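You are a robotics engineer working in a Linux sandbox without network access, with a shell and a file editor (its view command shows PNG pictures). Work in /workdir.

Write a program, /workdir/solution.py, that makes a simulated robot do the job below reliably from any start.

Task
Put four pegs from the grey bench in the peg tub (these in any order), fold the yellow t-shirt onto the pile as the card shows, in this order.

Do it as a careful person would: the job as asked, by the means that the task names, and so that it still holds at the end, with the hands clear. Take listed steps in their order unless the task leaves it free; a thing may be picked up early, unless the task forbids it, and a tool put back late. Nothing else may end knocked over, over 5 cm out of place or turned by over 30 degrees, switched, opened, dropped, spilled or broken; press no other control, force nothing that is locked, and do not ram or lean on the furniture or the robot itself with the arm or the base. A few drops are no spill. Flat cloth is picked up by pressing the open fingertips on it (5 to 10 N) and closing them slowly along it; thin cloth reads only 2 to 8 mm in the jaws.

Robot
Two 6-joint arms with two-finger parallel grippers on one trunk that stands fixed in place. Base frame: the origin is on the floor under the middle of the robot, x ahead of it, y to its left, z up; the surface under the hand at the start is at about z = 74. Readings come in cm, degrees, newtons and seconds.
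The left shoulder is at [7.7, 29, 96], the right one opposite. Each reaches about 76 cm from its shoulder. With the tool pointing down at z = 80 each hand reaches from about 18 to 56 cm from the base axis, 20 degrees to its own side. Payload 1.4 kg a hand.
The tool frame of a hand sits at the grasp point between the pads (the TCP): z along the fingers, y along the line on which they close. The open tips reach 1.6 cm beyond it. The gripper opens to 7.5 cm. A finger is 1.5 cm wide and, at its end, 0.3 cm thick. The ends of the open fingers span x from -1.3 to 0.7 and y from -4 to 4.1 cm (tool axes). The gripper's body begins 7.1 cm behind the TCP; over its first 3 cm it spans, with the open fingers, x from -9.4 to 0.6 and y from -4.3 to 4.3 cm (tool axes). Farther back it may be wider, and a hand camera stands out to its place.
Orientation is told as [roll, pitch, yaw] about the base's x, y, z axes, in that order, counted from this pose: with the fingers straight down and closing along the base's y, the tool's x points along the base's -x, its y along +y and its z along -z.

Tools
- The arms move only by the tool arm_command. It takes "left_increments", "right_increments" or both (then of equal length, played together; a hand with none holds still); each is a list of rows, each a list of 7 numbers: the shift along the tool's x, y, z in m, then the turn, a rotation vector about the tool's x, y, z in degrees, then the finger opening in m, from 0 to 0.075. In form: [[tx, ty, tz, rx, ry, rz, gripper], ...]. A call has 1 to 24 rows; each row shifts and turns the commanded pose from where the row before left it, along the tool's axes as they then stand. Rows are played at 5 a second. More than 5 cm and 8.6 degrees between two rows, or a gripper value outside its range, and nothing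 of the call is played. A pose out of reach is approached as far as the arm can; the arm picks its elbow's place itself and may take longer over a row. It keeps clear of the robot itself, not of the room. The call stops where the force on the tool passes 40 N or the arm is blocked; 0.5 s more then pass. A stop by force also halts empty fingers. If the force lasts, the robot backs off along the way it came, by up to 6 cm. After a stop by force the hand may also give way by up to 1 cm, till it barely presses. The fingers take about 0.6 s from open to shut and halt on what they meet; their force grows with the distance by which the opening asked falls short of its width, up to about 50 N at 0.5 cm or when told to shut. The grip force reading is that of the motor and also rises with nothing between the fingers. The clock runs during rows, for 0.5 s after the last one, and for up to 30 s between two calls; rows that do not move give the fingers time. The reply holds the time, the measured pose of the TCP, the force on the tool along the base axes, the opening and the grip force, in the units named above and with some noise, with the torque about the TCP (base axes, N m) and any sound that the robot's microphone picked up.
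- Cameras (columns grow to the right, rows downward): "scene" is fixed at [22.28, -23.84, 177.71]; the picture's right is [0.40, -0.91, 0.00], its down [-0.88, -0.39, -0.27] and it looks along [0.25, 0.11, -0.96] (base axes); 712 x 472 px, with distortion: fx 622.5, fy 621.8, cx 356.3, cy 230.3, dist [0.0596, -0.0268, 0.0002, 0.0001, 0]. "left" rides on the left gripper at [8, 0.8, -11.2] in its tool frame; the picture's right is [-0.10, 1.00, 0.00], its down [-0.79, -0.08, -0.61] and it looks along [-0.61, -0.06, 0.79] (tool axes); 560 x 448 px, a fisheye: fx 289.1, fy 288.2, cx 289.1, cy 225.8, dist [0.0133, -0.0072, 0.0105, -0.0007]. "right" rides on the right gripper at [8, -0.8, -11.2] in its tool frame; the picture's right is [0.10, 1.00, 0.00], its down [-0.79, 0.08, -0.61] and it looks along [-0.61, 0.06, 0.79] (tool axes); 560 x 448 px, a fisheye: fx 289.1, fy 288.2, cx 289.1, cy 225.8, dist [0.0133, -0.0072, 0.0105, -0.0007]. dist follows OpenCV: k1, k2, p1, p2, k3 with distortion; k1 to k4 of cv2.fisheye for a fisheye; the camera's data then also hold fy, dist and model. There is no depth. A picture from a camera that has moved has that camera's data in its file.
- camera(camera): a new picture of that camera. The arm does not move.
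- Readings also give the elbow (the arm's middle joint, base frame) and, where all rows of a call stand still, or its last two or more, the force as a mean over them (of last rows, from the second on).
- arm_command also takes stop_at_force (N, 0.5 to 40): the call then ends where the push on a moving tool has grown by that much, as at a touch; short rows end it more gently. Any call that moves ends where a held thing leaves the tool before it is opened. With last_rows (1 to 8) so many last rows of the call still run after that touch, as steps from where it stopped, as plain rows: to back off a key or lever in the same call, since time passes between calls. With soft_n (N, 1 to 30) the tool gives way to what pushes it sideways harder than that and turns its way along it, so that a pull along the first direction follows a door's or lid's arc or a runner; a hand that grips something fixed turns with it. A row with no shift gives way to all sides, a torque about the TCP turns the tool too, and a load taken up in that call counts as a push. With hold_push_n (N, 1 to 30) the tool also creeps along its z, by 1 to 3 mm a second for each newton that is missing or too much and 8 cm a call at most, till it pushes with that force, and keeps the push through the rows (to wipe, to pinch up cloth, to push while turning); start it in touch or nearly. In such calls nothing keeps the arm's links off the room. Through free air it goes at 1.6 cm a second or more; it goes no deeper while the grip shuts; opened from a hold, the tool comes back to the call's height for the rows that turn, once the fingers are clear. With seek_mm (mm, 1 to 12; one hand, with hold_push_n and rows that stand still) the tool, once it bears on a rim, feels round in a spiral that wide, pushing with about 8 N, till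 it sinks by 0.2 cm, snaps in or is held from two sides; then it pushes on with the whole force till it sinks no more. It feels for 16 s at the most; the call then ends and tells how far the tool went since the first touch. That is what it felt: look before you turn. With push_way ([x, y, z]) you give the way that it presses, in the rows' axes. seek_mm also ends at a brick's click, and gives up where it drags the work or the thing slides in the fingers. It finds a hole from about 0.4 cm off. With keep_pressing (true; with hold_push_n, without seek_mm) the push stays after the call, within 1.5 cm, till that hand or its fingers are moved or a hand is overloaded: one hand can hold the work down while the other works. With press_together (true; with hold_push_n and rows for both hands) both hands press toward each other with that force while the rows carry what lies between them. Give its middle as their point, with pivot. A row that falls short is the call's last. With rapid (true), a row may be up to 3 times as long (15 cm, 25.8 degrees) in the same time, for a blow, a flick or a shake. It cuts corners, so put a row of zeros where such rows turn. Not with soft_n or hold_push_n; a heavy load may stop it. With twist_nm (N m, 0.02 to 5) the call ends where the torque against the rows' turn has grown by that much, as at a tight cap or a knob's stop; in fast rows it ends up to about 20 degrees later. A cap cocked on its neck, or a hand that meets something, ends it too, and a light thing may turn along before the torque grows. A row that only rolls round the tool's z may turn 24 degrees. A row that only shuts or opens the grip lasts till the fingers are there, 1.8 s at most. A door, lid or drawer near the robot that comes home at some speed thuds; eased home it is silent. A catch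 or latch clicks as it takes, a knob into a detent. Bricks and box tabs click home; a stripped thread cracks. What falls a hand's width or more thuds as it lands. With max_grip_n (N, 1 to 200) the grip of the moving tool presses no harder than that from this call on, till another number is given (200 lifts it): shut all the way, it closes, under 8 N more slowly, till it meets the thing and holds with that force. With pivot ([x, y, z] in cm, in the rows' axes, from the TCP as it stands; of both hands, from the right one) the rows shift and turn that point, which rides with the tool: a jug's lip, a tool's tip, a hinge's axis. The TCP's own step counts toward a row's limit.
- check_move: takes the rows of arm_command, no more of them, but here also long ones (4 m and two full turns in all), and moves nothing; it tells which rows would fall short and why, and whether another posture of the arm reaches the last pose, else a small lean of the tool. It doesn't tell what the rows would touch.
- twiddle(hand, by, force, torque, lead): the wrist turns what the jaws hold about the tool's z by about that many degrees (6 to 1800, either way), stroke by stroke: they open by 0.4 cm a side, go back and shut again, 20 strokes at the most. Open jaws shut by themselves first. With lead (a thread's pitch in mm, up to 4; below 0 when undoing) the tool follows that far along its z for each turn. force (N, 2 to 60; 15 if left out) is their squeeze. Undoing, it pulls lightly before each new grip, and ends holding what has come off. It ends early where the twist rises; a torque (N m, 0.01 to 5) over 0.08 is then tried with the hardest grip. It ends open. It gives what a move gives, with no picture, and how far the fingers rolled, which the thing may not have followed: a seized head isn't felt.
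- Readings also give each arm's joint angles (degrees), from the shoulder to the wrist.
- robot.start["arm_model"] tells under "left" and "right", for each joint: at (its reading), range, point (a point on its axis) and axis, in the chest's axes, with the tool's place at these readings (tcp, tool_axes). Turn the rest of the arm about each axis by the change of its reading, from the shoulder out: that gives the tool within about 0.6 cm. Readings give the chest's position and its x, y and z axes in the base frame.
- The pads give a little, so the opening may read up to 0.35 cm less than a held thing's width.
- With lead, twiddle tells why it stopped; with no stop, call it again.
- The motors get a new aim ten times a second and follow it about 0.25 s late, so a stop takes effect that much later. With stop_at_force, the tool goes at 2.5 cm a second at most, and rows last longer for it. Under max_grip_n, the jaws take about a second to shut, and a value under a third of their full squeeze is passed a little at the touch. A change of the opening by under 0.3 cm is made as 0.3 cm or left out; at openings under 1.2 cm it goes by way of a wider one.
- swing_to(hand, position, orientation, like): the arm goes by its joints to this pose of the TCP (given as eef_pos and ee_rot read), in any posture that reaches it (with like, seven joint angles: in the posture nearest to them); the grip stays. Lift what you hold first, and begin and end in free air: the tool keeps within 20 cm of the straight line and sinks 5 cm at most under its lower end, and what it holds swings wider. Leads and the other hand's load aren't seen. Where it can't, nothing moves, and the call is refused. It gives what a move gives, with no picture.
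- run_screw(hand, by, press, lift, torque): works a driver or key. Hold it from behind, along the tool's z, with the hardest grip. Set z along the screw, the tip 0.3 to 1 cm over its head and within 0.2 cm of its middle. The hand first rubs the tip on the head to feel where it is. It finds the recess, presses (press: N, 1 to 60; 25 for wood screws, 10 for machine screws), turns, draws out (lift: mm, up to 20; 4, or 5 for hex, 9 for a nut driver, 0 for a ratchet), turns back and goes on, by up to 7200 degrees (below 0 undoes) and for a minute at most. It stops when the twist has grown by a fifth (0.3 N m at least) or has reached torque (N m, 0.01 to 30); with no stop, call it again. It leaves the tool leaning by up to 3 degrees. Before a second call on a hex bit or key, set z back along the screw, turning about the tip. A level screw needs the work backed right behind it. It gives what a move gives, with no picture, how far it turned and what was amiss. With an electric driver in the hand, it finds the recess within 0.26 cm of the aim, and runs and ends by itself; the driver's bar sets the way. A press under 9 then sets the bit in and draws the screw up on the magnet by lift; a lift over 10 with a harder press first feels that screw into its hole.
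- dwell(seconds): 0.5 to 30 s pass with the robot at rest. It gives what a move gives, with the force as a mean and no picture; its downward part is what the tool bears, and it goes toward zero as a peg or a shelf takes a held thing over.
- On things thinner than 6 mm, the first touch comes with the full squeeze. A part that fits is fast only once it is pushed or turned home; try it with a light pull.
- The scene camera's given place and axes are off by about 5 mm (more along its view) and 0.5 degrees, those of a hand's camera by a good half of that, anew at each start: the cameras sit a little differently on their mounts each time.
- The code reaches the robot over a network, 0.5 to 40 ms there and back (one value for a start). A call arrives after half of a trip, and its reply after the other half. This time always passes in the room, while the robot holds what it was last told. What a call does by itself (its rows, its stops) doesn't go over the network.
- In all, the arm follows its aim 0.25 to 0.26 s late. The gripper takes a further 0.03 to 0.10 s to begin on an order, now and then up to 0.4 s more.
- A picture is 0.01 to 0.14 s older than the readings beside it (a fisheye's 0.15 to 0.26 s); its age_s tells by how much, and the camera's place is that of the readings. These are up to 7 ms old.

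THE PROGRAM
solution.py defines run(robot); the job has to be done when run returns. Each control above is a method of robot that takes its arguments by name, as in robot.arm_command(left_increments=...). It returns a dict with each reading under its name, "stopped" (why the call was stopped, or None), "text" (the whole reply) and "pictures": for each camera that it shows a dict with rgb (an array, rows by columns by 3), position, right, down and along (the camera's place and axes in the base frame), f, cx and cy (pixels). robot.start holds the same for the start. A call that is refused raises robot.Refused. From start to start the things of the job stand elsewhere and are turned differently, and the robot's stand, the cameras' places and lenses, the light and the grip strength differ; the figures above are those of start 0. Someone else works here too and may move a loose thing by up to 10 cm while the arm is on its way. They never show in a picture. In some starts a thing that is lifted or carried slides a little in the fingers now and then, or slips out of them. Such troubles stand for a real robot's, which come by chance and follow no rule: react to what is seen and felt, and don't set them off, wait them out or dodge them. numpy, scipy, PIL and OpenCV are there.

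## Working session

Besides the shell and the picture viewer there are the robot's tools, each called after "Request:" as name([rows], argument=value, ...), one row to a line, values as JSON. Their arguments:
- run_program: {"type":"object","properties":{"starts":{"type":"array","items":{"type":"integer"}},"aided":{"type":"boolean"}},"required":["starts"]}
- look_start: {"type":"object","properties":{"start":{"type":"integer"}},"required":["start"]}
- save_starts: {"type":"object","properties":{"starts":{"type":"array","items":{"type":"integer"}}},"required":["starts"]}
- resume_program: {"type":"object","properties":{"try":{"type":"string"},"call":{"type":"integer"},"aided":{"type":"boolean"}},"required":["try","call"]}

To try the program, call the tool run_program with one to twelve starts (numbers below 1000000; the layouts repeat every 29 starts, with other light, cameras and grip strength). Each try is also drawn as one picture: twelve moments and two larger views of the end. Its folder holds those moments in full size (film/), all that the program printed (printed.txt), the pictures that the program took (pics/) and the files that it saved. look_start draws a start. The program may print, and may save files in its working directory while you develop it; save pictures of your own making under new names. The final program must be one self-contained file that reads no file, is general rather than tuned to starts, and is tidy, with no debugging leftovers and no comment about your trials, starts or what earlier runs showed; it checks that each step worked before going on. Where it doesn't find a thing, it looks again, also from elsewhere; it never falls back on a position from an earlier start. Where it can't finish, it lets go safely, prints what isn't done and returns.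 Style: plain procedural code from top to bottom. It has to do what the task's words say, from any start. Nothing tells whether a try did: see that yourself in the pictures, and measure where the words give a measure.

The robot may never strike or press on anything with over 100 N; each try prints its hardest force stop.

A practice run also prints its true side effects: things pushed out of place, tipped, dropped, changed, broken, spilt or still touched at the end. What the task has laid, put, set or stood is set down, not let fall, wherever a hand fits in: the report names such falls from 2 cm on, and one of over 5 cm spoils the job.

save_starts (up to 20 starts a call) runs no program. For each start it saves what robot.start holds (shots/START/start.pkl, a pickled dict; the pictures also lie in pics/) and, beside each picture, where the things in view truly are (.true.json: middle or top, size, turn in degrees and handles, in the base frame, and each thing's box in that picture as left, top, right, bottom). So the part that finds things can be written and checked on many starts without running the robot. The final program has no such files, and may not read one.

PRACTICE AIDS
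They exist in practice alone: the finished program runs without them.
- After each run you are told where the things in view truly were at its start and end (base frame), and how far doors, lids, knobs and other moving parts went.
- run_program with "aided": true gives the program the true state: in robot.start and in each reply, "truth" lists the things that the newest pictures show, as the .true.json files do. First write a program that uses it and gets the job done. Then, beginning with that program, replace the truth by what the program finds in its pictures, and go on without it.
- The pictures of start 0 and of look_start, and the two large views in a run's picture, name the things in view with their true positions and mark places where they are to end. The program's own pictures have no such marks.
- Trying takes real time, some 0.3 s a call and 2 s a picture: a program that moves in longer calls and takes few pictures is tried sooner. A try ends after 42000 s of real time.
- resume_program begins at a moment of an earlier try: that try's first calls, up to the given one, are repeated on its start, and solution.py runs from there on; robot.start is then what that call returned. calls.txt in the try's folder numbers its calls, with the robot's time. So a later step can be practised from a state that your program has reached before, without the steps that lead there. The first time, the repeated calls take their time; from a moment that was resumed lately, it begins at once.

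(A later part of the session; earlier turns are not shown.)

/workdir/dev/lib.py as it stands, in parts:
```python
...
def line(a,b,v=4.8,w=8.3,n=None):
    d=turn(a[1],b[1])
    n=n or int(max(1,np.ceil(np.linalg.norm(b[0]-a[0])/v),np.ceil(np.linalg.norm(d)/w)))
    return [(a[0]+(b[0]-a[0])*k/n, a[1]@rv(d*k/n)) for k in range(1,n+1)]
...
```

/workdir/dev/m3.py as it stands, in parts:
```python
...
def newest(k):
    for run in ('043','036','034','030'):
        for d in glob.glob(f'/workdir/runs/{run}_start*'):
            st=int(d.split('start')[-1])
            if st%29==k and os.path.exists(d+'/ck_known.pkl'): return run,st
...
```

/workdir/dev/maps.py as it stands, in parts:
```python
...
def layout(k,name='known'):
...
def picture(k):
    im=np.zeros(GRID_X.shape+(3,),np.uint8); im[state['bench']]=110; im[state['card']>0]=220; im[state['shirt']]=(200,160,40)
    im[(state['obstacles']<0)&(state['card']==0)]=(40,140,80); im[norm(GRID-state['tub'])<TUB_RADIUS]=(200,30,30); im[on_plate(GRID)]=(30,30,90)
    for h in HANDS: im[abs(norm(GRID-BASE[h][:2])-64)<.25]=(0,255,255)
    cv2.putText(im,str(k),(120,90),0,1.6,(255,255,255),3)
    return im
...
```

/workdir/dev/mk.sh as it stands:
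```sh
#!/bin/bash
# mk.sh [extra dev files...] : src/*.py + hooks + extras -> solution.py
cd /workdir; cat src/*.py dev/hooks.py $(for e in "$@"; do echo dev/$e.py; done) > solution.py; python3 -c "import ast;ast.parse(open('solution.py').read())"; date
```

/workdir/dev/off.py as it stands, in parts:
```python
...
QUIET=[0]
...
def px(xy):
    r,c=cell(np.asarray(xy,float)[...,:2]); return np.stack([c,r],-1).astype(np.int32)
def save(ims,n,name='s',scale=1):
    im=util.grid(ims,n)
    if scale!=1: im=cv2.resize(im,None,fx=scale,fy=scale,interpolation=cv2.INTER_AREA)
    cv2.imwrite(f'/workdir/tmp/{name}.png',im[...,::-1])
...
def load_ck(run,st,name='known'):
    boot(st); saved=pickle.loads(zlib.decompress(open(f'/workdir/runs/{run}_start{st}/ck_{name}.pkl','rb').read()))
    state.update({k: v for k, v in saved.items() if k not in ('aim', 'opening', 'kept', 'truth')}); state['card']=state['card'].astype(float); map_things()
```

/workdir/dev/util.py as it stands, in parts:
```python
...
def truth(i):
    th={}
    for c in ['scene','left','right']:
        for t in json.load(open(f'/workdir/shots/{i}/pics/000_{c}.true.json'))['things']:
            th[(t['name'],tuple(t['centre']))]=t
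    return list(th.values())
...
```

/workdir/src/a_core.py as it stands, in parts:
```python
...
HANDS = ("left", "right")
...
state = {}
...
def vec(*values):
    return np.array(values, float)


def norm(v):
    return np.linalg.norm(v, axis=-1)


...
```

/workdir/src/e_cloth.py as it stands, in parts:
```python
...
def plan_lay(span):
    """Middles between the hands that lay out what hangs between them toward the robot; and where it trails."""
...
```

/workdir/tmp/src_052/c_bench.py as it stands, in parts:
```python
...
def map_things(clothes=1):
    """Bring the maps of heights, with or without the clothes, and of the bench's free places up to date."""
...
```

```bash
cd /workdir && cat src/g_pile.py
```

```text
# ---------------------------------------------------------------- the pile

def plan_turn(fold, collar, surface, pile):
    """Postures for both hands: over the shirt's fold, on it, up to a pile's far edge, and down onto that pile."""
    middle, angle, length = pile[:2], pile[2], pile[3]
    inward, height = np.array([[-1.6, 23], [-1.6, 16.5], [4.4, 11.5], [10.4, 7], [16.4, 2.6], [length - 1.6, 1.2]]).T
    lay = at(middle + (length / 2 - inward[:, None]) * unit(angle), state["pile_top"] + height)
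    back, height = np.array([[1.1, 4], [1.1, 0.3 - PRESS], [2, 6], [4, 13], [6, 20], [7, lay[0, 2] - surface]]).T
    lift = at(fold + back[:, None] * unit(collar), surface + height)
    path = np.concatenate([lift, np.linspace(lift[-1], lay[0], 5)[1:], lay[1:]])
    ahead = angle + wrap(collar - angle, 180)
    spin, tilt = (np.interp(np.arange(len(path)), (5, 9, 13), values)[:, None]
                  for values in (vec(0, 1, 1) * (angle - ahead), (0, 0.55, 1)))
    flip, lean, last_tilt = choices((90, -90), np.arange(0, state["most_lean"] + 1, 5), (45, 35, 25))
    ways, costs = {}, {}
    for hand, side in zip(HANDS, (1, -1)):
        axes = tool(ahead + flip, lean, ahead - 90 * side)[:, None]
        axes = turned(UP * spin) @ turned(at(unit(ahead - 90), 0) * tilt * last_tilt[:, None, None]) @ axes
        tips = path[:, :2] + 6.5 * side * unit(ahead + 90 + spin[:, 0])
        tcp = at(tips - 1.6 * axes[..., :2, 2], path[:, 2] + tip_drop(axes, 0))
        ways[hand] = np.concatenate([solve(hand, tcp[:, :2], axes[:, :2]), tilted(hand, tcp[:, 2:], axes[:, 2:])], 1)
        able = headroom(hand, ways[hand]).min(1) > -0.5
        ways[hand], costs[hand] = ways[hand][able], (lean ** 2 + 20 * (45 - last_tilt))[able]
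        if not able.any():
            return None
    cost = costs["left"][:, None] + costs["right"]
    for pair in zip(*np.unravel_index(np.argsort(cost, None), cost.shape)):
        best = {hand: ways[hand][k] for hand, k in zip(HANDS, pair)}
        if gap(best).min() > 2.8:
            return [{hand: best[hand][part] for hand in HANDS} for part in (slice(2), slice(2, 10), slice(10, None))]


def can_turn(fold, collar, spare):
    """Whether both hands can lay the shirt on the pile where it stands, and could if it stood this much off."""
    offs = ((0, 0, 0), (0.6, -0.8, -1.5), (0.6, -0.8, 1.5), (-1, 0, 0))
    return all(plan_turn(fold, collar, BENCH, state["pile"] + spare * vec(*off, 0, 0)) for off in offs)


def slide_postures(hand, spots, yaws, leans, height):
    """Costs and postures of the open, level fingertips at these spots: for each row of yaws, with its best leans."""
    axes = tool(yaws[..., None], leans[:, None])
    ways = solve(hand, at(spots[:, None] - 1.6 * axes[..., :2, 2], height + tip_drop(axes, WIDE)), axes)
    cost = abs(leans[:, None]) + short_of(ways[..., 2], 35) + 0.05 * abs(ways[..., 5])
    able = np.isfinite(cost)
    able[able] = headroom(hand, ways[able]) > -0.5
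    cost[~able] = np.inf
    return cost.min(2), np.take_along_axis(ways, cost.argmin(2)[..., None, None], 2)[:, :, 0]


def easiest_slide(*task):
    """The hand and the postures that take the fingertips through such spots most easily; None if there are none."""
    options = [(cost.mean(), hand, way) for hand in HANDS for cost, way in zip(*slide_postures(hand, *task))]
    cost, hand, way = min(options, key=lambda option: option[0])
    return (hand, way) if np.isfinite(cost) else None


def pushed(piles, side, far, bend):
    """Where piles (middle and heading) get to when pushed this far toward a side, turning so many degrees a cm."""
    return piles + at(far[..., None] * unit(piles[..., 2] + side + far * bend / 2), far * bend)


def push_spots(piles, side, far, bend):
    """The fingers' places and headings along such pushes, from before the touch; off the middle as the pile turns."""
    stages = pushed(piles[..., None, :], side[..., None], far[..., None] * vec(0, 0, 1, 2, 3, 4) / 4, bend[..., None])
    back = np.where(side % 180, *state["pile"][[4, 3]])[..., None] / 2 + vec(4, 0, 0, 0, 0, 0)
    headings = stages[..., 2] + side[..., None]
    return stages[..., :2] - back[..., None] * unit(headings) - bend[..., None, None] * unit(headings + 90), headings


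def unrest(piles):
    """What it is worth, in pushes, not to leave the pile at these places and headings."""
    off = piles - state["pile_home"][:3]
    return short_of(-norm(off[..., :2]), -1.5) + 0.12 * short_of(-abs(off[..., 2]), -8)


def pushes_from(piles):
    """About how many pushes it takes to bring the pile home from these places and headings."""
    steps = (piles - PILE_PLACES[0, 0, 0] - UP * state["pile_home"][2]) / (2, 2, 6)
    return ndimage.map_coordinates(state["pushes"], np.moveaxis(steps, -1, 0), order=1, cval=20)


def map_pushes():
    """Work out that number for every place and heading, from the pushes that the hands can make."""
    map_things(clothes=0)
    spots = GRID[6::12, 6::12]
    able = [np.isfinite(slide_postures(hand, spots.reshape(-1, 2), vec((way + 180,), (way,)), PUSH_LEANS, BENCH)[0])
            for way in range(0, 360, 15) for hand in HANDS]
    able = np.packbits(np.reshape(able, (24, 4, *spots.shape[:2])), 1)[:, 0]
    map_things()
    piles = PILE_PLACES + UP * state["pile_home"][2]
    rim = cell(placed(PILE_RIM, piles[..., :2], piles[..., 2]))
    home = placed(PILE_RIM, state["pile_home"][:2], state["pile_home"][2])
    bench = covered(np.vstack([outline(state["bench"]), home]))
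    things = (state["card"] > 0) | (norm(GRID - state["tub"]) < TUB_RADIUS)
    risk = short_of(-depth(things)[rim], 2).max(-1) + 0.5 * short_of(depth(bench)[rim], 0).max(-1)
    pushes = []
    for push in np.stack(choices(range(0, 360, 90), (2.5, 6, 12), range(-3, 4)), 1)[..., None]:
        spots, headings = push_spots(piles, *push)
        rows, columns = cell(spots)
        can = able[np.rint(headings / 15).astype(int) % 24, rows // 12, np.minimum(columns // 12, able.shape[2] - 1)]
        can = (np.bitwise_and.reduce(can, -1) > 0) & (risk < 4)
        pushes.append((can, pushed(piles[can], *push), 1 + 0.06 * push[2] ** 2))
    least = np.minimum(unrest(piles), 20)
    for _ in range(12):
        state["pushes"] = ndimage.gaussian_filter(least + risk.clip(0, 4), 0.55)
        for can, goals, cost in pushes:
            least[can] = np.minimum(least[can], cost + pushes_from(goals))


def plan_dock(fold, collar):
    """A near place and heading for the pile at which both hands can lay the shirt on it, with some to spare."""
    pile = state["pile"]
    middle, angle = sampled(np.arange(-40, 41, 5.0), 40000)
    shares = np.linspace(0.2, 1, 5)[:, None]
    way = pile[:2] + (middle - pile[:2]) * shares[..., None], pile[2] + (angle - pile[2]) * shares
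    way = cell(placed(PILE_RIM, *way))
    room = -depth(state["shirt"] | (state["card"] > 0) | (norm(GRID - state["tub"]) < TUB_RADIUS))[way].max((0, 2))
    hang = placed(vec((13, 6.5), (17, 10), (17, -10)), middle, angle)
    pushes = pushes_from(at(middle, angle))
    cost = norm(middle - pile[:2]) + 0.2 * abs(angle - pile[2]) + 5 * pushes + 3 * short_of(room, 3.5)
    cost += 3 * short_of(depth(state["bench"])[way][-1], 2.5).max(1)
    cost += 3 * short_of(middle[:, 0], 43 + 0.15 * abs(angle))
    cost += 0.5 * state["card"][cell(hang)].max(1) + 5 * short_of(-norm(hang[:, 0] - BASE["left"][:2]), -73)
    try:
        for state["most_lean"], most_pushes in ((40, 7), (55, 30)):
            untried = (pushes < most_pushes) & (room > 0.5)
            for _ in range(200):
                if not untried.any():
                    break
                best = np.where(untried, cost, np.inf).argmin()
                state["pile"] = np.r_[middle[best], angle[best], pile[3:]]
                map_things()
                if can_turn(fold, collar, 2):
                    log("dock", middle[best], angle[best], cost[best], pushes[best], state["most_lean"])  #dev
                    return state["pile"][:3]
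                untried &= (norm(middle - middle[best]) > 2.5) | (abs(angle - angle[best]) > 7)
    finally:
        state["pile"] = pile
        map_things()
    raise Trouble("there is no place where both hands reach the pile")


def bear_down(hand, joints, deep):
    """Press on the pile in this posture, so hard that its top shirt will take the lower one along."""
    move({hand: [shifted(hand, joints, (deep + 1.5) * UP)]}, step=2, rest=3)
    wanted = np.clip(bears(hand) + DRAG_FORCE, DRAG_FORCE + 1, 2 * DRAG_FORCE)
    log("free", lag(hand), bears(hand))  #dev
    press({hand: joints}, deep)
    for _ in range(5):
        if bears(hand) > wanted:
            break
        move({hand: [shifted(hand, aim_joints(hand), -0.25 * UP)]}, rest=2)
        log("deeper", lag(hand), bears(hand))  #dev


def drag_pile(shift, spin):
    """Press on the pile and draw it this far over the bench, turning it by this much; then look where it is.

    The farther out the arm works, the more it gives, and so the deeper it is told to go.
    """
    middle, shares = state["pile"][:2], np.linspace(0, 1, 5)
    yaw, sign = choices(np.arange(-180, 180, 10), (1, -1))
    for nearer in (0, 2, 4):
        spots = middle - nearer * unit(bearing(nearest_hand(middle), middle)) + shift * shares[:, None]
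        slide = easiest_slide(spots, yaw[:, None] + spin * shares, sign[:, None] * np.arange(0, 54, 3.0),
                              state["pile_top"] - DRAG_PRESS)
        if slide:
            break
    else:
        raise Trouble("the pile is out of reach")
    hand, way = slide
    park(OTHER[hand])
    travel({hand: shifted(hand, way[0], 5 * UP)}, opening=WIDE)
    deep = DRAG_PRESS * np.clip((norm(spots - BASE[hand][:2]) / 48) ** 2.3, 1, 2.3)
    way = shifted(hand, way, UP * (DRAG_PRESS - deep[:, None]))
    try:
        bear_down(hand, way[0], deep[0])
        move({hand: shifted(hand, way[1:], aim_point(hand) - pose_of(hand, way[0])[0])}, step=2, rest=1)
    except Trouble as trouble:
        log("trouble", trouble)  #dev
        shift = shift / 2
    log("dragged", hand, middle, shift, spin, lag(hand), bears(hand))  #dev
    rise([hand], 6)
    state["pile"] = seek(nearest_hand(middle + shift), find_pile, middle + shift, "the pile")
    tell("slid")  #dev
    map_things()


def fetch_pile(fold, collar):
    """Draw the pile to a place where both hands can lay the shirt on it, and from which it can be pushed home."""
    map_pushes()
    state["most_lean"] = 40
    if can_turn(fold, collar, 0.3):
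        return
    goal = plan_dock(fold, collar)
    for attempt in range(10):
        off = goal - state["pile"][:3]
        drag_pile(unit(heading(off)) * min(norm(off[:2]) + 1.8, 16), np.clip(1.2 * off[2], -20, 20))
        pushes, planned = pushes_from(np.array([state["pile"][:3], goal]))
        if pushes < planned + 2 + attempt / 2 and can_turn(fold, collar, 0.3):
            return
        if norm((goal - state["pile"][:3]) * (1, 1, 0.3)) < 1.5:
            goal = plan_dock(fold, collar)
    raise Trouble("the pile could not be drawn within reach")


def see_stack():
    """The cells of the shirt that lies on the pile, but for its thin ends."""
    state["shirt"] = norm(GRID - state["pile"][:2]) < 5
    see_shirt(state["pile_top"] + 1.5)
    tell("stack")  #dev
    return opened(state["shirt"], 2)


def lies_true():
    """Whether the edges of the shirt on the pile are true to the pile's own."""
    spots = (GRID[state["shirt"]] - state["pile"][:2]) @ unit(state["pile"][2] + vec(0, 90)).T
    log("edges of stack", spots.min(0), spots.max(0))  #dev
    return abs(np.stack([-spots.min(0), spots.max(0)]) - (FOLDED + SETTLING) / 2).max() < 2.45


def put_on_pile(fold, collar):
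    """Hang the shirt from the corners of its fold and lay it on the pile, which turns it over; again if it lies off.

    The hands aim a little to the left, as the hanging shirt comes down to the right of them.
    """
    surface, target = BENCH, state["pile"] + np.r_[0.4 * unit(state["pile"][2] + 90), 0, 0, 0]
    for _ in range(3):
        planned = plan_turn(fold, collar, surface, target)
        if not planned:
            break
        plans, over, down = planned
        approach(plans, 4, surface + 1.2)
        pinch(plans, 4)
        move(over, step=3, rest=3)
        state["robot"].camera(camera="scene")  #dev
        move(down, step=2.2, rest=1)
        log("laid", *[lag(h) for h in HANDS], *[width(h) for h in HANDS])  #dev
        grip(HANDS, 2.2, rest=1)
        back_off(dict.fromkeys(HANDS, at(-4 * unit(target[2]), 2.5)), 6)
        middle, angle = state["pile"][:2], state["pile"][2]
        off = np.percentile((GRID[see_stack()] - middle) @ unit(angle + vec(0, 90)).T, (3, 97), axis=0).mean(0)
        surface, place = state["pile_top"], placed(off[None], middle, angle)[0]
        fold, collar = find_fold(place - 11 * unit(angle), angle)
        log("off", off, collar - angle)  #dev
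        if norm(off) + 0.1 * abs(collar - angle) < 2.3:
            break
        target[:3] -= 0.8 * np.clip(np.r_[place - middle, collar - angle], (-3, -3, -8), (3, 3, 8))
    if surface == BENCH:
        raise Trouble("the folded shirt cannot be brought to the pile")


def take_off_pile():
    """Pinch the shirt that lies on the pile near its fold, and lay it back on the bench."""
    middle, angle = state["pile"][:2], state["pile"][2]
    state["heap"] = 0
    map_things()
    spots = placed(vec((-7, 5), (-7, -5), (-7, 0), (0, 5), (0, -5), (0, 0)), middle, angle)
    lay_by_one(spots, itertools.repeat(angle), itertools.repeat(-90), state["pile_top"] + 0.5)
    state["pile"] = seek(nearest_hand(middle), find_pile, middle, "the pile")
    map_things()


def plan_push():
    """Hand, postures and last heading of the best push toward home, and where it takes the pile; None if none helps."""
    pile = state["pile"][:3]
    side, far, bend = choices(range(0, 360, 90), np.arange(2, 14.5), np.arange(-3, 3.1, 0.5))
    goals, (spots, headings) = pushed(pile, side, far, bend), push_spots(pile, side, far, bend)
    cost = 1 + 0.06 * bend ** 2 + pushes_from(goals)
    for best in np.argsort(cost)[:(cost < min(unrest(pile), 19)).sum()]:
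        slide = easiest_slide(spots[best], headings[best] + vec((180,), (0,)), PUSH_LEANS, BENCH)
        if slide:
            return *slide, headings[best, -1], goals[best]


def follow_pile(shape):
    """Find the pile by the shirt on it, whose cells have this shape in the pile's own axes."""
    map_things()
    stack = see_stack()
    turns = np.arange(-15, 15.5)
    angles = state["pile"][2] + turns
    middles = placed(-shape.mean(0)[None], GRID[stack].mean(0), angles)[:, 0]
    best = (0.06 * (turns / 15) ** 2 - stack[cell(placed(shape, middles, angles))].mean(1)).argmin()
    state["pile"] = np.r_[middles[best], angles[best], state["pile"][3:]]
    log("pile now", state["pile"])  #dev


def push_pile_home():
    """Push the pile, with the shirt on it, by the edge of its lowest shirt back to where it stood."""
    shape = (GRID[opened(state["shirt"], 2)] - state["pile"][:2]) @ unit(state["pile"][2] + vec(0, 90)).T
    state["heap"], higher = 8, 0
    for _ in range(12):
        map_things(clothes=0)
        planned = plan_push()
        map_things()
        if not planned:
            break
        hand, way, ahead, goal = planned
        park(OTHER[hand])
        travel({hand: shifted(hand, way[0], 8 * UP)}, opening=WIDE)
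        try:
            move({hand: shifted(hand, way[:1], higher * UP)}, step=2.5, rest=1)
            move({hand: shifted(hand, way[1:], UP * (higher + min(abs(lag(hand)[2]), 0.6)))}, step=2, rest=1)
            state["pile"] = np.r_[goal, state["pile"][3:]]
        except Trouble as trouble:
            log("trouble", trouble)  #dev
            higher = min(higher + 0.3, 0.6)
        log("pushed", hand, way[0], ahead, goal, lag(hand))  #dev
        back_off({hand: at(-3.5 * unit(ahead), 1)}, 8)
        follow_pile(shape)
    if unrest(state["pile"][:3]) > 3:
        raise Trouble("the pile is not back in its place")


# ---------------------------------------------------------------- the job

def stack_shirt():
    """Fold the shirt onto the pile and bring the pile home, all anew if it is not neat; tell whether it is."""
    for attempt in range(STACK_TRIES):
        state["to do"] = ["fold the shirt", "lay it on the pile"]
        if attempt:
            take_off_pile()
        fold, collar = fold_shirt()
        state["to do"] = ["lay the shirt on the pile", "put the pile back"]
        fetch_pile(fold, collar)
        checkpoint("docked")  #dev
        put_on_pile(fold, collar)
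        checkpoint("pile")  #dev
        neat = lies_true() and lies_neat(FOLDED + SETTLING)
        state["to do"] = ["put the pile back"]
        push_pile_home()
        checkpoint("home")  #dev
        neat = neat and not sticks_out()
        log("verdict", neat)  #dev
        neat = neat and not (FORCE and attempt == 0 and time.time() - T0 < FORCE)  #dev
        if neat or state["lays"] > MOST_LAYS - 25:
            break
    return neat


def run(robot):
    robot = Counted(robot)  #dev
    wake(robot)
    state["to do"] = ["put the pegs in the tub", "fold the shirt", "lay it on the pile"]
    try:
        views = get_to_know()
        state.update(home=state["tub"], pile_home=state["pile"].copy())
        checkpoint("known")  #dev
        stow_pegs(views)
        state["to do"].pop(0)
        state["spread"] = hem, collar = plan_spread()
        clear_tub_from(work_area(hem, collar))
        state["heap"] = 0
        map_things()
        checkpoint("pegs")  #dev
        if not stack_shirt():
            print("Not done: the shirt lies on the pile, but not as neatly as the card asks.")
        state["to do"] = ["put the tub back"]
        put_tub_back()
        state["to do"] = ["take the hands aside"]
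        for hand in HANDS:
            park(hand)
    except (Trouble, robot.Refused) as trouble:
        log(traceback.format_exc())  #dev
        let_go()
        print(f"Stopped, as {trouble}. Not done: {'; '.join(state['to do'])}.")
    except Exception:  #dev
        log(traceback.format_exc())  #dev
    pickle.dump(state.get("views"), open("views.pkl", "wb"))  #dev
```

```bash
cd /workdir && cat dev/fake.py | head -120; cat dev/m3.py
```

```text
"""Dry run of solution.py against a kinematic stand-in with a painted bench, to catch coding errors."""
import sys,os,pickle,importlib.util,numpy as np,cv2
sys.path.insert(0,'/workdir/dev')
import util
from scipy.spatial.transform import Rotation as Rot
spec=importlib.util.spec_from_file_location('sol','/workdir/solution.py'); S=importlib.util.module_from_spec(spec); spec.loader.exec_module(S)
D=np.diag([-1.,1,-1]); G=S.GRID
HALF=[(0,15.5),(27,15.5),(26,19),(34,24),(41,15.5),(44,5),(42,0)]; TEE=np.array(HALF+[(a,-b) for a,b in HALF[-2::-1]],float)
def poly(im,P,col):
    r,c=S.cell(P); cv2.fillPoly(im,[np.stack([c,r],1)],col)
def rect(a,b): return np.array([[a,b],[a,-b],[-a,-b],[-a,b]])/2
class Fake:
    class Refused(Exception): pass
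    def __init__(s,i):
        s.start=pickle.load(open(f'/workdir/shots/{i}/start.pkl','rb')); T=util.truth(i); s.start['truth']=T; s.r=dict(s.start); s.t=0
        s.P={h:[np.array(s.r[h+'_eef_pos']),Rot.from_euler('xyz',s.r[h+'_ee_rot'],degrees=True).as_matrix()@D] for h in S.HANDS}
        s.mount={h:((s.start['pictures'][h]['position']-p)@R,R.T@S.frame_of(s.start['pictures'][h])) for h,(p,R) in s.P.items()}
        s.bench,s.card,s.pile,c=pickle.load(open(f'/workdir/tmp/map{i}.pkl','rb'))
        s.pegs=[[np.array(t['centre'][:2]),t['yaw']] for t in T if t['name']=='peg']; s.tub=np.array([t for t in T if t['name']=='peg tub'][0]['centre'][:2])
        s.shirt=S.placed(np.array([[10,2],[4,10],[-8,8],[-10,-5],[2,-11.]]),c,0); s.held={}; s.from_={}; s.mask=None; s.on=None; s.n=0; s.print=None
        p=s.start['pictures']['left']; u,v=np.meshgrid(np.arange(560),np.arange(448)); s.rays={}
        for h in S.HANDS:
            p=s.start['pictures'][h]; a=(u-p['cx'])/p['f']; b=(v-p['cy'])/p['fy']; d=np.hypot(a,b)+1e-9; t=d.copy()
            for _ in range(4): t=d/np.polyval([*p['dist'][::-1],1],t*t)
            s.rays[h]=np.stack([np.sin(t)*a/d,np.sin(t)*b/d,np.cos(t)],-1)
    def reply(s):
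        for h,(p,R) in s.P.items():
            q=p.copy(); q[2]=max(q[2],(77.5 if S.norm(p[:2]-s.pile[0])<10 else 74)+S.tip_drop(R,3.5))
            if len(s.held)==2:
                d=p-s.P[S.OTHER[h]][0]; q-=d/S.norm(d)*max(0,S.norm(d)-s.span)*0.4
            s.r[h+'_eef_pos']=list(map(float,q.round(2))); s.r[h+'_ee_rot']=list(map(float,Rot.from_matrix(R@D).as_euler('xyz',degrees=True)))
        s.r['time']=round(s.t,1); s.r['text']=''; s.r['stopped']=None; return dict(s.r)
    def arm_command(s,**k):
        let=[]; took=[]
        for h in S.HANDS:
            rows=k.get(h+'_increments')
            if rows is None: continue
            assert 1<=len(rows)<=24; m=3 if k.get('rapid') else 1
            for r in rows:
                assert np.linalg.norm(r[:3])<=0.05*m and np.linalg.norm(r[3:6])<=8.6*m and 0<=r[6]<=0.075,r
                p,R=s.P[h]; s.P[h]=[p+R@np.array(r[:3])*100,R@Rot.from_rotvec(r[3:6],degrees=True).as_matrix()]
                q,Q=s.P[h]
                if max(p[2],q[2])<80.5 and S.norm(p[:2]-s.pile[0])<(13 if s.on else 6) and r[6]>0.07 and q[2]<p[2]+.5:
                    s.pile=[s.pile[0]+0.9*(q-p)[:2],s.pile[1]+0.8*S.wrap(S.heading(Q[:,1])-S.heading(R[:,1]))]
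            p=s.P[h][0]; n=len(rows)
            if r[6]==0 and h not in s.held and p[2]<81 and s.r[h+'_width']>0:
                near=[k for k,g in enumerate(s.pegs) if S.norm(g[0]-p[:2])<3]
                if near: s.pegs.pop(near[0]); s.held[h]=('peg',1.6)
                elif S.norm(s.tub-p[:2])<7: s.held[h]=('tub',.3,s.tub-p[:2])
                else: s.held[h]=('cloth',.3); s.span=25 if s.n>=3 else 44; s.from_[h]=p[:2].copy()
            if r[6]>0 and h in s.held:
                what=s.held.pop(h)
                if what[0]=='tub': s.tub=p[:2]+what[2]
                if what[0]=='cloth': let.append(p[:2]); took.append(s.from_[h])
            s.r[h+'_width']=s.held[h][1] if h in s.held else r[6]*100
            if len(rows)>5: s.way=s.P[h][0][:2]-s.last if hasattr(s,'last') else np.array([1.,0]); s.last=s.P[h][0][:2]
        if let and s.mask is not None:
            a,b=np.mean(took,0),np.mean(let,0)
            if S.norm(b-s.pile[0])<12 and len(let)==2: s.on=(0.8,-0.5); s.mask[:]=False
            else:
                u=(b-a)/S.norm(b-a); m=(a+b)/2+u*((1.2 if a[0]>52 else -0.5) if len(let)==1 else 0); d=(G-m)@u
                part=s.mask&(d<0)&(abs((G-a)@np.array([-u[1],u[0]]))<17)
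                s.mask=S.closed((s.mask&~part)|part[S.cell(G-2*d[...,None]*u)],1)
        elif let:
            s.n+=1+(s.n==1); m=np.mean(let,0); a=S.heading(-s.way); s.print=None
            if len(let)==2: a=S.heading(let[0]-let[1])+90; a+=180*((S.unit(a)[0]>0)==(s.n>3))
            s.shirt=S.placed({1:np.array([[-2,0],[20,6],[46,0],[20,-6.]]),3:np.array([[-2,23],[4,15.5],[34,15.5],[34,-15.5],[4,-15.5],[-2,-23.]])}.get(s.n,TEE-(1.5,0)),m,a)
            if 0: s.print=S.placed(rect(3,10)+(11,0),m,a)
            if s.n>3 and len(let)==2:
                im=np.zeros(G.shape[:2],np.uint8); poly(im,s.shirt,1); s.mask=im>0
            if s.n>3 and abs(S.unit(a)[0])<.5: s.shirt=S.placed(rect(22,31)+(9.5,0),m,a)
        s.t+=n*0.2+0.5; return s.reply()
    def camera(s,camera):
        h=camera.replace('scene','left'); p,R=s.P[h]; pos=p+R@s.mount[h][0]; F=R@s.mount[h][1]; w=s.rays[h]@F.T; out=None
        for z in (74,75,76.2,77.5,79):
            im=np.zeros(G.shape[:2]+(3,),np.uint8)
            if z==74:
                im[:]=(130,105,90); im[s.bench]=125; im[s.card>0]=215
                if s.mask is None: poly(im,s.shirt,(190,150,50))
                else: im[s.mask]=(190,150,50)
                if s.print is not None: poly(im,s.print,(70,90,150))
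            if z==75:
                for c,a in s.pegs: poly(im,S.placed(rect(7.4,1.6),c,a),(190,155,120))
            if z==76.2: im[S.norm(G-s.tub)<5.6]=(160,35,30)
            if z==77.5: poly(im,S.placed(rect(22,18),*s.pile[:2]),(60,115,90)); poly(im,S.placed(rect(6,6)-(4,0),*s.pile[:2]),(200,200,200))
            if z==79 and s.on: poly(im,S.placed(rect(22,18)+s.on,*s.pile[:2]),(190,150,50))
            P=pos+w*((z-pos[2])/np.minimum(w[...,2],-1e-3))[...,None]
            v=cv2.remap(im,((75-P[...,1])*4).astype(np.float32),((100-P[...,0])*4).astype(np.float32),cv2.INTER_NEAREST)
            out=v if out is None else np.where(v.any(-1)[...,None],v,out)
        return {'pictures':{h:dict(s.start['pictures'][h],rgb=out,position=pos,right=F[:,0],down=F[:,1],along=F[:,2])},'truth':s.start['truth']}
    def swing_to(s,hand,position,orientation,like):
        s.P[hand]=[np.array(position),Rot.from_euler('xyz',orientation,degrees=True).as_matrix()@D]; return s.reply()
    def dwell(s,seconds): s.t+=seconds; return s.reply()
if __name__=='__main__':
    i=sys.argv[1]; os.makedirs(f'/workdir/tmp/f{i}',exist_ok=True); os.chdir(f'/workdir/tmp/f{i}'); open('log.txt','w')
    f=Fake(int(i)); S.run(f); print(i,round(f.t))
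from maps import *
QUIET[0]=1
ims=[]
def newest(k):
    for run in ('043','036','034','030'):
        for d in glob.glob(f'/workdir/runs/{run}_start*'):
            st=int(d.split('start')[-1])
            if st%29==k and os.path.exists(d+'/ck_known.pkl'): return run,st
S=vec((0,-15.3),(0,15.3),(26,15.3),(27,22),(36,24),(37,18),(43.5,5),(43.5,-5),(37,-18),(36,-24),(27,-22),(26,-15.3))
if __name__=='__main__':
  for k in map(int,sys.argv[1:]):
    r=newest(k)
    if r: load_ck(*r)
    else: layout(k)
    state['straightest']={h:25+1.4*np.clip(state['offsets'][h][1:4].sum(),0,9) for h in HANDS}
    im=picture(k)
    state['spread']=hem,collar=plan_spread()
    poly(im,placed(S,hem,collar),(255,255,0))
    state['tub']=vec(99,70); state['heap']=0; map_things()
    middles,trail=plan_hem_lay(hem,collar),collar; paths=hold_points(middles,trail,29)
    W={h:postures(h,paths[h],bearing(h,paths[h]),-2) for h in HANDS}
    corners=placed(vec((1.4,-5.5),(1.4,5.5)),hem,collar)
    draw=np.clip(max(24.5-(corners+HEM_SHIFT*unit(collar))[:,0].min(),LENGTH-4-brink_from(hem,collar)),0,9)
    res=next(((i,m) for i,m in itertools.product(range(5),(0,2)) if plan_hem_fold(corners+i*unit(collar),collar,HEM_SHIFT-2*i,draw+m)),None)
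    print(k,r,hem,collar,'nan',[np.flatnonzero(np.isnan(W[h][:,0])).tolist() for h in HANDS],'gap',gap(W).min().round(1),'fold',res,round(draw,1),flush=True)
    ims.append(im[30:450,60:])
  save(ims,5,scale=.5)
```

```bash
cd /workdir && cat dev/off.py; ls runs | tail -40; ls dev
```

```text
"""offline access to src/*"""
import sys,glob,pickle,time,types; sys.path.insert(0,'/workdir/dev')
import util
for f in sorted(glob.glob('/workdir/src/*.py')): exec(compile(open(f).read(),f,'exec'))
QUIET=[0]
def log(*a):
    if not QUIET[0]: print(*[np.round(x, 1).tolist() if isinstance(x, (np.ndarray, np.floating, float)) else x for x in a])
def boot(st): wake(types.SimpleNamespace(start=pickle.load(open(f'/workdir/shots/{st%29}/start.pkl','rb'))))
def views10(st):
    import an10
    boot(st); V,pegs=an10.load(st); out=[]
    for h,tag,cam,rj,aj,oj in V:
        if tag=='quick': continue
        place,frame=state['mount'][h]; axes=frame_of(cam)@frame.T
        out.append(dict(cam,hand=h,tag=tag,motors=solve(h,cam['position']-axes@place,axes,limited=False),hidden=SHUT_FINGERS,other=oj))
    return out,pegs
def show(colours): return np.clip(np.exp(colours)*130,0,255).astype(np.uint8)
def px(xy):
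    r,c=cell(np.asarray(xy,float)[...,:2]); return np.stack([c,r],-1).astype(np.int32)
def save(ims,n,name='s',scale=1):
    im=util.grid(ims,n)
    if scale!=1: im=cv2.resize(im,None,fx=scale,fy=scale,interpolation=cv2.INTER_AREA)
    cv2.imwrite(f'/workdir/tmp/{name}.png',im[...,::-1])
import zlib,os,re
def load_run(run,st):
    """views of a run with pictures, state offsets set from log"""
    d=f'/workdir/runs/{run}_start{st}'; boot(st)
    V=pickle.load(open(d+'/views.pkl','rb')); F=sorted((f for f in glob.glob(d+'/pics/*.png') if not os.path.basename(f).startswith('000')),key=lambda f:int(os.path.basename(f).split('_')[0]))
    F=F[:len(V)]
    import json
    for h in HANDS:
        p=json.load(open(d+f'/pics/000_{h}.json')); p={k:np.array(v) if isinstance(v,list) else v for k,v in p.items()}
    F=[f for v,f in zip(V,F) if v]; V=[v for v in V if v]
    for v,f in zip(V,F): v['rgb']=cv2.imread(f)[...,::-1].copy(); v['call']=int(os.path.basename(f).split('_')[0])-1
    m=re.search(r'(\d+):.*calibrated \d+ \S+ (\[.*?\]) (\[.*?\])',open(d+'/log.txt').read())
    if m:
        x=np.array(eval(m[2])).reshape(2,9)
        for h,e in zip(HANDS,x): state['offsets'][h],state['skew'][h]=e[:6],e[6:]
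        state['pile_top']=eval(m[3])[2]; state['cal_call']=int(m[1])
    for h in HANDS:
        S=[v for v in V[:14] if v['hand']==h]
        if S: learn_tint(S)
    return V
def load_ck(run,st,name='known'):
    boot(st); saved=pickle.loads(zlib.decompress(open(f'/workdir/runs/{run}_start{st}/ck_{name}.pkl','rb').read()))
    state.update({k: v for k, v in saved.items() if k not in ('aim', 'opening', 'kept', 'truth')}); state['card']=state['card'].astype(float); map_things()
038_start176
039_start176
040_start176
041_start118
041_start176
042_start176
042_start177
042_start179
043_start203
043_start204
043_start205
043_start210
043_start212
043_start213
043_start215
043_start218
043_start220
043_start224
043_start225
043_start227
044_start224
045_start224
046_start224
047_start224
048_start224
049_start224
050_start224
051_start224
052_start235
052_start238
052_start239
052_start240
052_start243
052_start245
052_start246
052_start251
052_start252
052_start255
052_start257
052_start258
an10.py
an10b.py
big.py
c5.py
cal1.py
cal2.py
cal3.py
cal4.py
card.py
cl.py
close.py
dry.py
e1.py
e2.py
e3.py
e4.py
ed.py
f1.py
f2.py
fake.py
fin.py
fin2.py
fl.py
fp.py
g1.py
g2.py
g3.py
g4.py
g5.py
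hm.py
hooks.py
hooks2.py
k1.py
lay.py
lib.py
lib2.py
m2.py
m3.py
m34.py
m35.py
m4.py
maps.py
mk.sh
mos.py
oc.py
off.py
pick.py
pk.py
pl.py
pv.py
pw.py
r1.py
r2.py
r3.py
r4.py
r5.py
r6.py
r7.py
s0.py
s1.py
seq.py
sheet.py
sheet2.py
slv.py
sq.py
sq2.py
stk.py
stk2.py
t1.py
t10.py
t11.py
t12.py
t13.py
t14.py
t15.py
t16.py
t17.py
t18.py
t19.py
t2.py
t20.py
t21.py
t3.py
t4.py
t5.py
t6.py
t7.py
t8.py
t9.py
tk.py
tops.py
tr.py
u1.py
u10.py
u2.py
u3.py
u4.py
u5.py
u6.py
u7.py
u8.py
u9.py
util.py
v1.py
var.sh
w1.py
x1.py
x2.py
x3.py
x4.py
x5.py
y1.py
y2.py
y3.py
y4.py
z1.py
z2.py
z2t.py
```

```bash
cd /workdir && dev/mk.sh && (cd dev && time timeout 400 python3 fake.py 12; grep -v -E "press|span|shut|shifts|seen" ../tmp/f12/log.txt | cut -c1-170 | tail -50) 
```

```text
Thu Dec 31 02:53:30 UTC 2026
Stopped, as the pile was not found. Not done: fold the shirt; lay it on the pile.
12 698
430:564/39 free [0.0,0.0,0.0] 0.1
432:567/39 deeper [0.0,0.0,1.8] 0.1
433:568/39 deeper [0.0,0.0,2.0] 0.1
434:569/39 deeper [0.0,0.0,2.3] 0.1
435:570/39 deeper [0.0,0.0,2.5] 0.1
436:571/39 deeper [0.0,0.0,2.8] 0.1
437:574/39 dragged right [57.0,-56.7] [-5.3,15.1] 20.0 [-0.0,0.0,2.3] 0.1
441:579/39 pile [52.1,-42.9] 1.3 22.5 18.5
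441:579/39 slid ('t-sh', [53.2, -33.0, 76.2], None, 80.5, [[64.2, -31.2, 75.0], [49.2, -20.7, 74.5], [42.0, -33.3, 75.5], [52.4, -42.4, 75.6]])
443:582/39 free [0.0,0.0,0.0] 0.1
445:584/39 deeper [0.0,0.0,1.3] 0.1
446:585/39 deeper [0.0,0.0,1.5] 0.1
447:586/39 deeper [0.0,0.0,1.8] 0.1
448:587/39 deeper [0.0,0.0,2.0] 0.1
449:588/39 deeper [0.0,0.0,2.3] 0.1
450:590/39 dragged right [52.4,-42.9] [-4.0,10.5] 20.0 [-0.0,-0.0,2.2] 0.1
454:593/39 pile [48.5,-33.4] 17.1 22.7 18.6
454:593/39 slid ('t-sh', [53.2, -33.0, 76.2], None, 80.5, [[64.2, -31.2, 75.0], [49.2, -20.7, 74.5], [42.0, -33.3, 75.5], [52.4, -42.4, 75.6]])
454:593/40 checkpoint docked
467:614/40 laid [0.0,0.0,0.0] [0.0,-0.0,0.0] 0.3 0.3
478:629/40 stack ('t-sh', [53.2, -33.0, 76.2], None, 80.5, [[64.2, -31.2, 75.0], [49.2, -20.7, 74.5], [42.0, -33.3, 75.5], [52.4, -42.4, 75.6]])
478:629/40 off [0.5,-0.5] 0.0
478:629/40 checkpoint pile
478:629/40 edges of stack [-10.6,-9.7] [11.7,8.6]
478:629/40 neat [22.4,18.5] 97.4
478:629/40 out [0.5,0.4] [0.5,0.4]
481:637/41 pushed right [29.3,48.8,95.9,40.2,111.5,-76.9] 293.1 [52.9,-44.6,23.1] [0.0,-0.0,0.0]
489:646/41 stack ('t-sh', [53.2, -33.0, 76.2], None, 80.5, [[64.2, -31.2, 75.0], [49.2, -20.7, 74.5], [42.0, -33.3, 75.5], [52.4, -42.4, 75.6]])
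489:646/41 pile now [51.6,-44.2,22.1,22.7,18.6]
492:655/41 pushed right [13.3,46.2,101.0,29.2,111.7,-99.5] 262.1 [53.0,-56.1,-7.9] [0.0,-0.0,0.0]
500:663/42 stack ('t-sh', [53.2, -33.0, 76.2], None, 80.5, [[64.2, -31.2, 75.0], [49.2, -20.7, 74.5], [42.0, -33.3, 75.5], [52.4, -42.4, 75.6]])
500:663/42 pile now [58.6,-55.8,-2.9,22.7,18.6]
500:663/42 checkpoint home
500:663/42 out [0.5,0.4] [0.5,0.4]
500:663/42 verdict True
500:663/42 strip right [38.8,8.8] -90.0 68.0 -7.1
526:694/43 Traceback (most recent call last):
  File "/workdir/solution.py", line 2262, in run
    if not stack_shirt():
           ~~~~~~~~~~~^^
  File "/workdir/solution.py", line 2228, in stack_shirt
    take_off_pile()
    ~~~~~~~~~~~~~^^
  File "/workdir/solution.py", line 2166, in take_off_pile
    state["pile"] = seek(nearest_hand(middle), find_pile, middle, "the pile")
                    ~~~~^^^^^^^^^^^^^^^^^^^^^^^^^^^^^^^^^^^^^^^^^^^^^^^^^^^^^
  File "/workdir/solution.py", line 836, in seek
    raise Trouble(f"{what} was not found")
sol.Trouble: the pile was not found

real	0m43.245s
user	0m42.063s
sys	0m2.501s
```

```bash
cd /workdir && cat > dev/m5.py <<'E'
from m3 import *
for k in map(int,sys.argv[1:]):
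    r=newest(k)
    if r: load_ck(*r)
    else: layout(k)
    state['straightest']={h:25+1.4*np.clip(state['offsets'][h][1:4].sum(),0,9) for h in HANDS}
    state['tub']=vec(99,70); state['heap']=0; map_things()
    out=[]
    for span in (30,44,52):
        try:
            m,t=plan_lay(span); out.append((m[-1,:2].round().tolist(),t,round(norm(m[0,:2]-m[-1,:2]))))
        except Trouble as e: out.append('NONE')
    print(k,r,out,flush=True)
E
time python3 dev/m5.py 5 18 19 20 26 28 7 2>&1 | tail -12
```

```text
5 ('036', 179) [([36.0, -2.0], np.float64(-5.0), 30), ([36.0, -2.0], np.float64(-5.0), 30), ([36.0, -2.0], np.float64(-5.0), 30)]
18 ('036', 192) [([36.0, 0.0], np.float64(0.0), 30), ([36.0, -5.0], np.float64(0.0), 33), ([36.0, -5.0], np.float64(0.0), 33)]
19 ('034', 164) [([33.0, 4.0], np.float64(-5.0), 33), ([33.0, 4.0], np.float64(-5.0), 33), ([33.0, 4.0], np.float64(-5.0), 33)]
20 ('034', 165) [([36.0, 6.0], np.float64(-5.0), 33), ([36.0, -2.0], np.float64(0.0), 33), ([36.0, -2.0], np.float64(0.0), 33)]
26 None [([36.0, -8.0], np.float64(5.0), 30), ([34.0, 4.0], np.float64(0.0), 33), ([36.0, 2.0], np.float64(-5.0), 30)]
28 ('036', 202) [([35.0, 5.0], np.float64(0.0), 33), ([34.0, 6.0], np.float64(0.0), 33), ([35.0, 11.0], np.float64(-5.0), 33)]
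7 ('043', 210) [([27.0, 28.0], np.float64(-15.0), 36), ([24.0, 24.0], np.float64(-5.0), 39), ([23.0, 17.0], np.float64(0.0), 39)]
real	0m7.387s
user	0m7.008s
sys	0m0.452s
```

```bash
cd /workdir; cat dev/maps.py
```

```text
from off import *
def layout(k,name='known'):
    st=87+k
    run=[r for r in ('029','028','027') if os.path.exists(f'/workdir/runs/{r}_start{st}/ck_{name}.pkl')][0]
    load_ck(run,st,name)
    f=f'/workdir/tmp/card{k}.pkl'
    if not os.path.exists(f):
        import off
        c,q=[a.astype(np.float32) for a in pickle.load(open(f'/workdir/tmp/mos{k}.pkl','rb'))]
        real=off.mosaic; off.mosaic=lambda v,z:(c,q); old=state['bench']; learn_bench(None); off.mosaic=real
        pickle.dump((state['card'].astype(np.float16),(state['bench']|old)&(state['card']==0)),open(f,'wb'))
    card,state['bench']=pickle.load(open(f,'rb')); state['card']=card.astype(float); state['home']=state['tub']; map_things()
def picture(k):
    im=np.zeros(GRID_X.shape+(3,),np.uint8); im[state['bench']]=110; im[state['card']>0]=220; im[state['shirt']]=(200,160,40)
    im[(state['obstacles']<0)&(state['card']==0)]=(40,140,80); im[norm(GRID-state['tub'])<TUB_RADIUS]=(200,30,30); im[on_plate(GRID)]=(30,30,90)
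    for h in HANDS: im[abs(norm(GRID-BASE[h][:2])-64)<.25]=(0,255,255)
    cv2.putText(im,str(k),(120,90),0,1.6,(255,255,255),3)
    return im
def poly(im,P,col,closed=True): cv2.polylines(im,[px(P)],closed,col,3)
def rect(a,b): return np.array([[a,b],[a,-b],[-a,-b],[-a,b]])/2
if __name__=='__main__':
    ims=[]
    for k in range(29):
        layout(k); ims.append(picture(k)[30:450,60:])
    save(ims,5,scale=.52)
```

```bash
cd /workdir && cat > dev/m6.py <<'E'
from maps import *
QUIET[0]=1
ims=[]
for k in (4,16,27,7):
    layout(k); im=picture(k)
    for x in range(0,100,20): cv2.line(im,tuple(px((x,75))),tuple(px((x,-100))),(90,90,90),1)
    for y in range(-80,80,20): cv2.line(im,tuple(px((100,y))),tuple(px((-25,y))),(90,90,90),1)
    ims.append(im)
    T=util.truth(k); print(k,[(t['name'],np.round(t['centre']).tolist(),t.get('yaw')) for t in T if t['name']!='peg'])
save(ims,2)
E
python3 dev/m6.py
```

```text
4 [('peg tub', [61.0, -28.0, 76.0], -178.0), ('yellow t-shirt', [28.0, -56.0, 76.0], None), ('folded green t-shirt', [8.0, -68.0, 77.0], -139.0), ('folded blue t-shirt', [7.0, -69.0, 75.0], -142.0)]
16 [('peg tub', [62.0, -24.0, 76.0], 129.0), ('yellow t-shirt', [34.0, -45.0, 76.0], None), ('folding card', [44.0, -73.0, 87.0], -125.0), ('folded green t-shirt', [3.0, -69.0, 77.0], -135.0), ('folded blue t-shirt', [2.0, -69.0, 75.0], -138.0)]
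27 [('peg tub', [65.0, -31.0, 76.0], -64.0), ('yellow t-shirt', [29.0, -53.0, 76.0], None), ('folded green t-shirt', [6.0, -70.0, 77.0], -130.0), ('folded blue t-shirt', [6.0, -71.0, 75.0], -133.0)]
7 [('peg tub', [45.0, 29.0, 76.0], 68.0), ('yellow t-shirt', [44.0, -10.0, 76.0], None), ('folded green t-shirt', [34.0, -41.0, 77.0], -90.0), ('folded blue t-shirt', [34.0, -42.0, 75.0], -93.0)]
```

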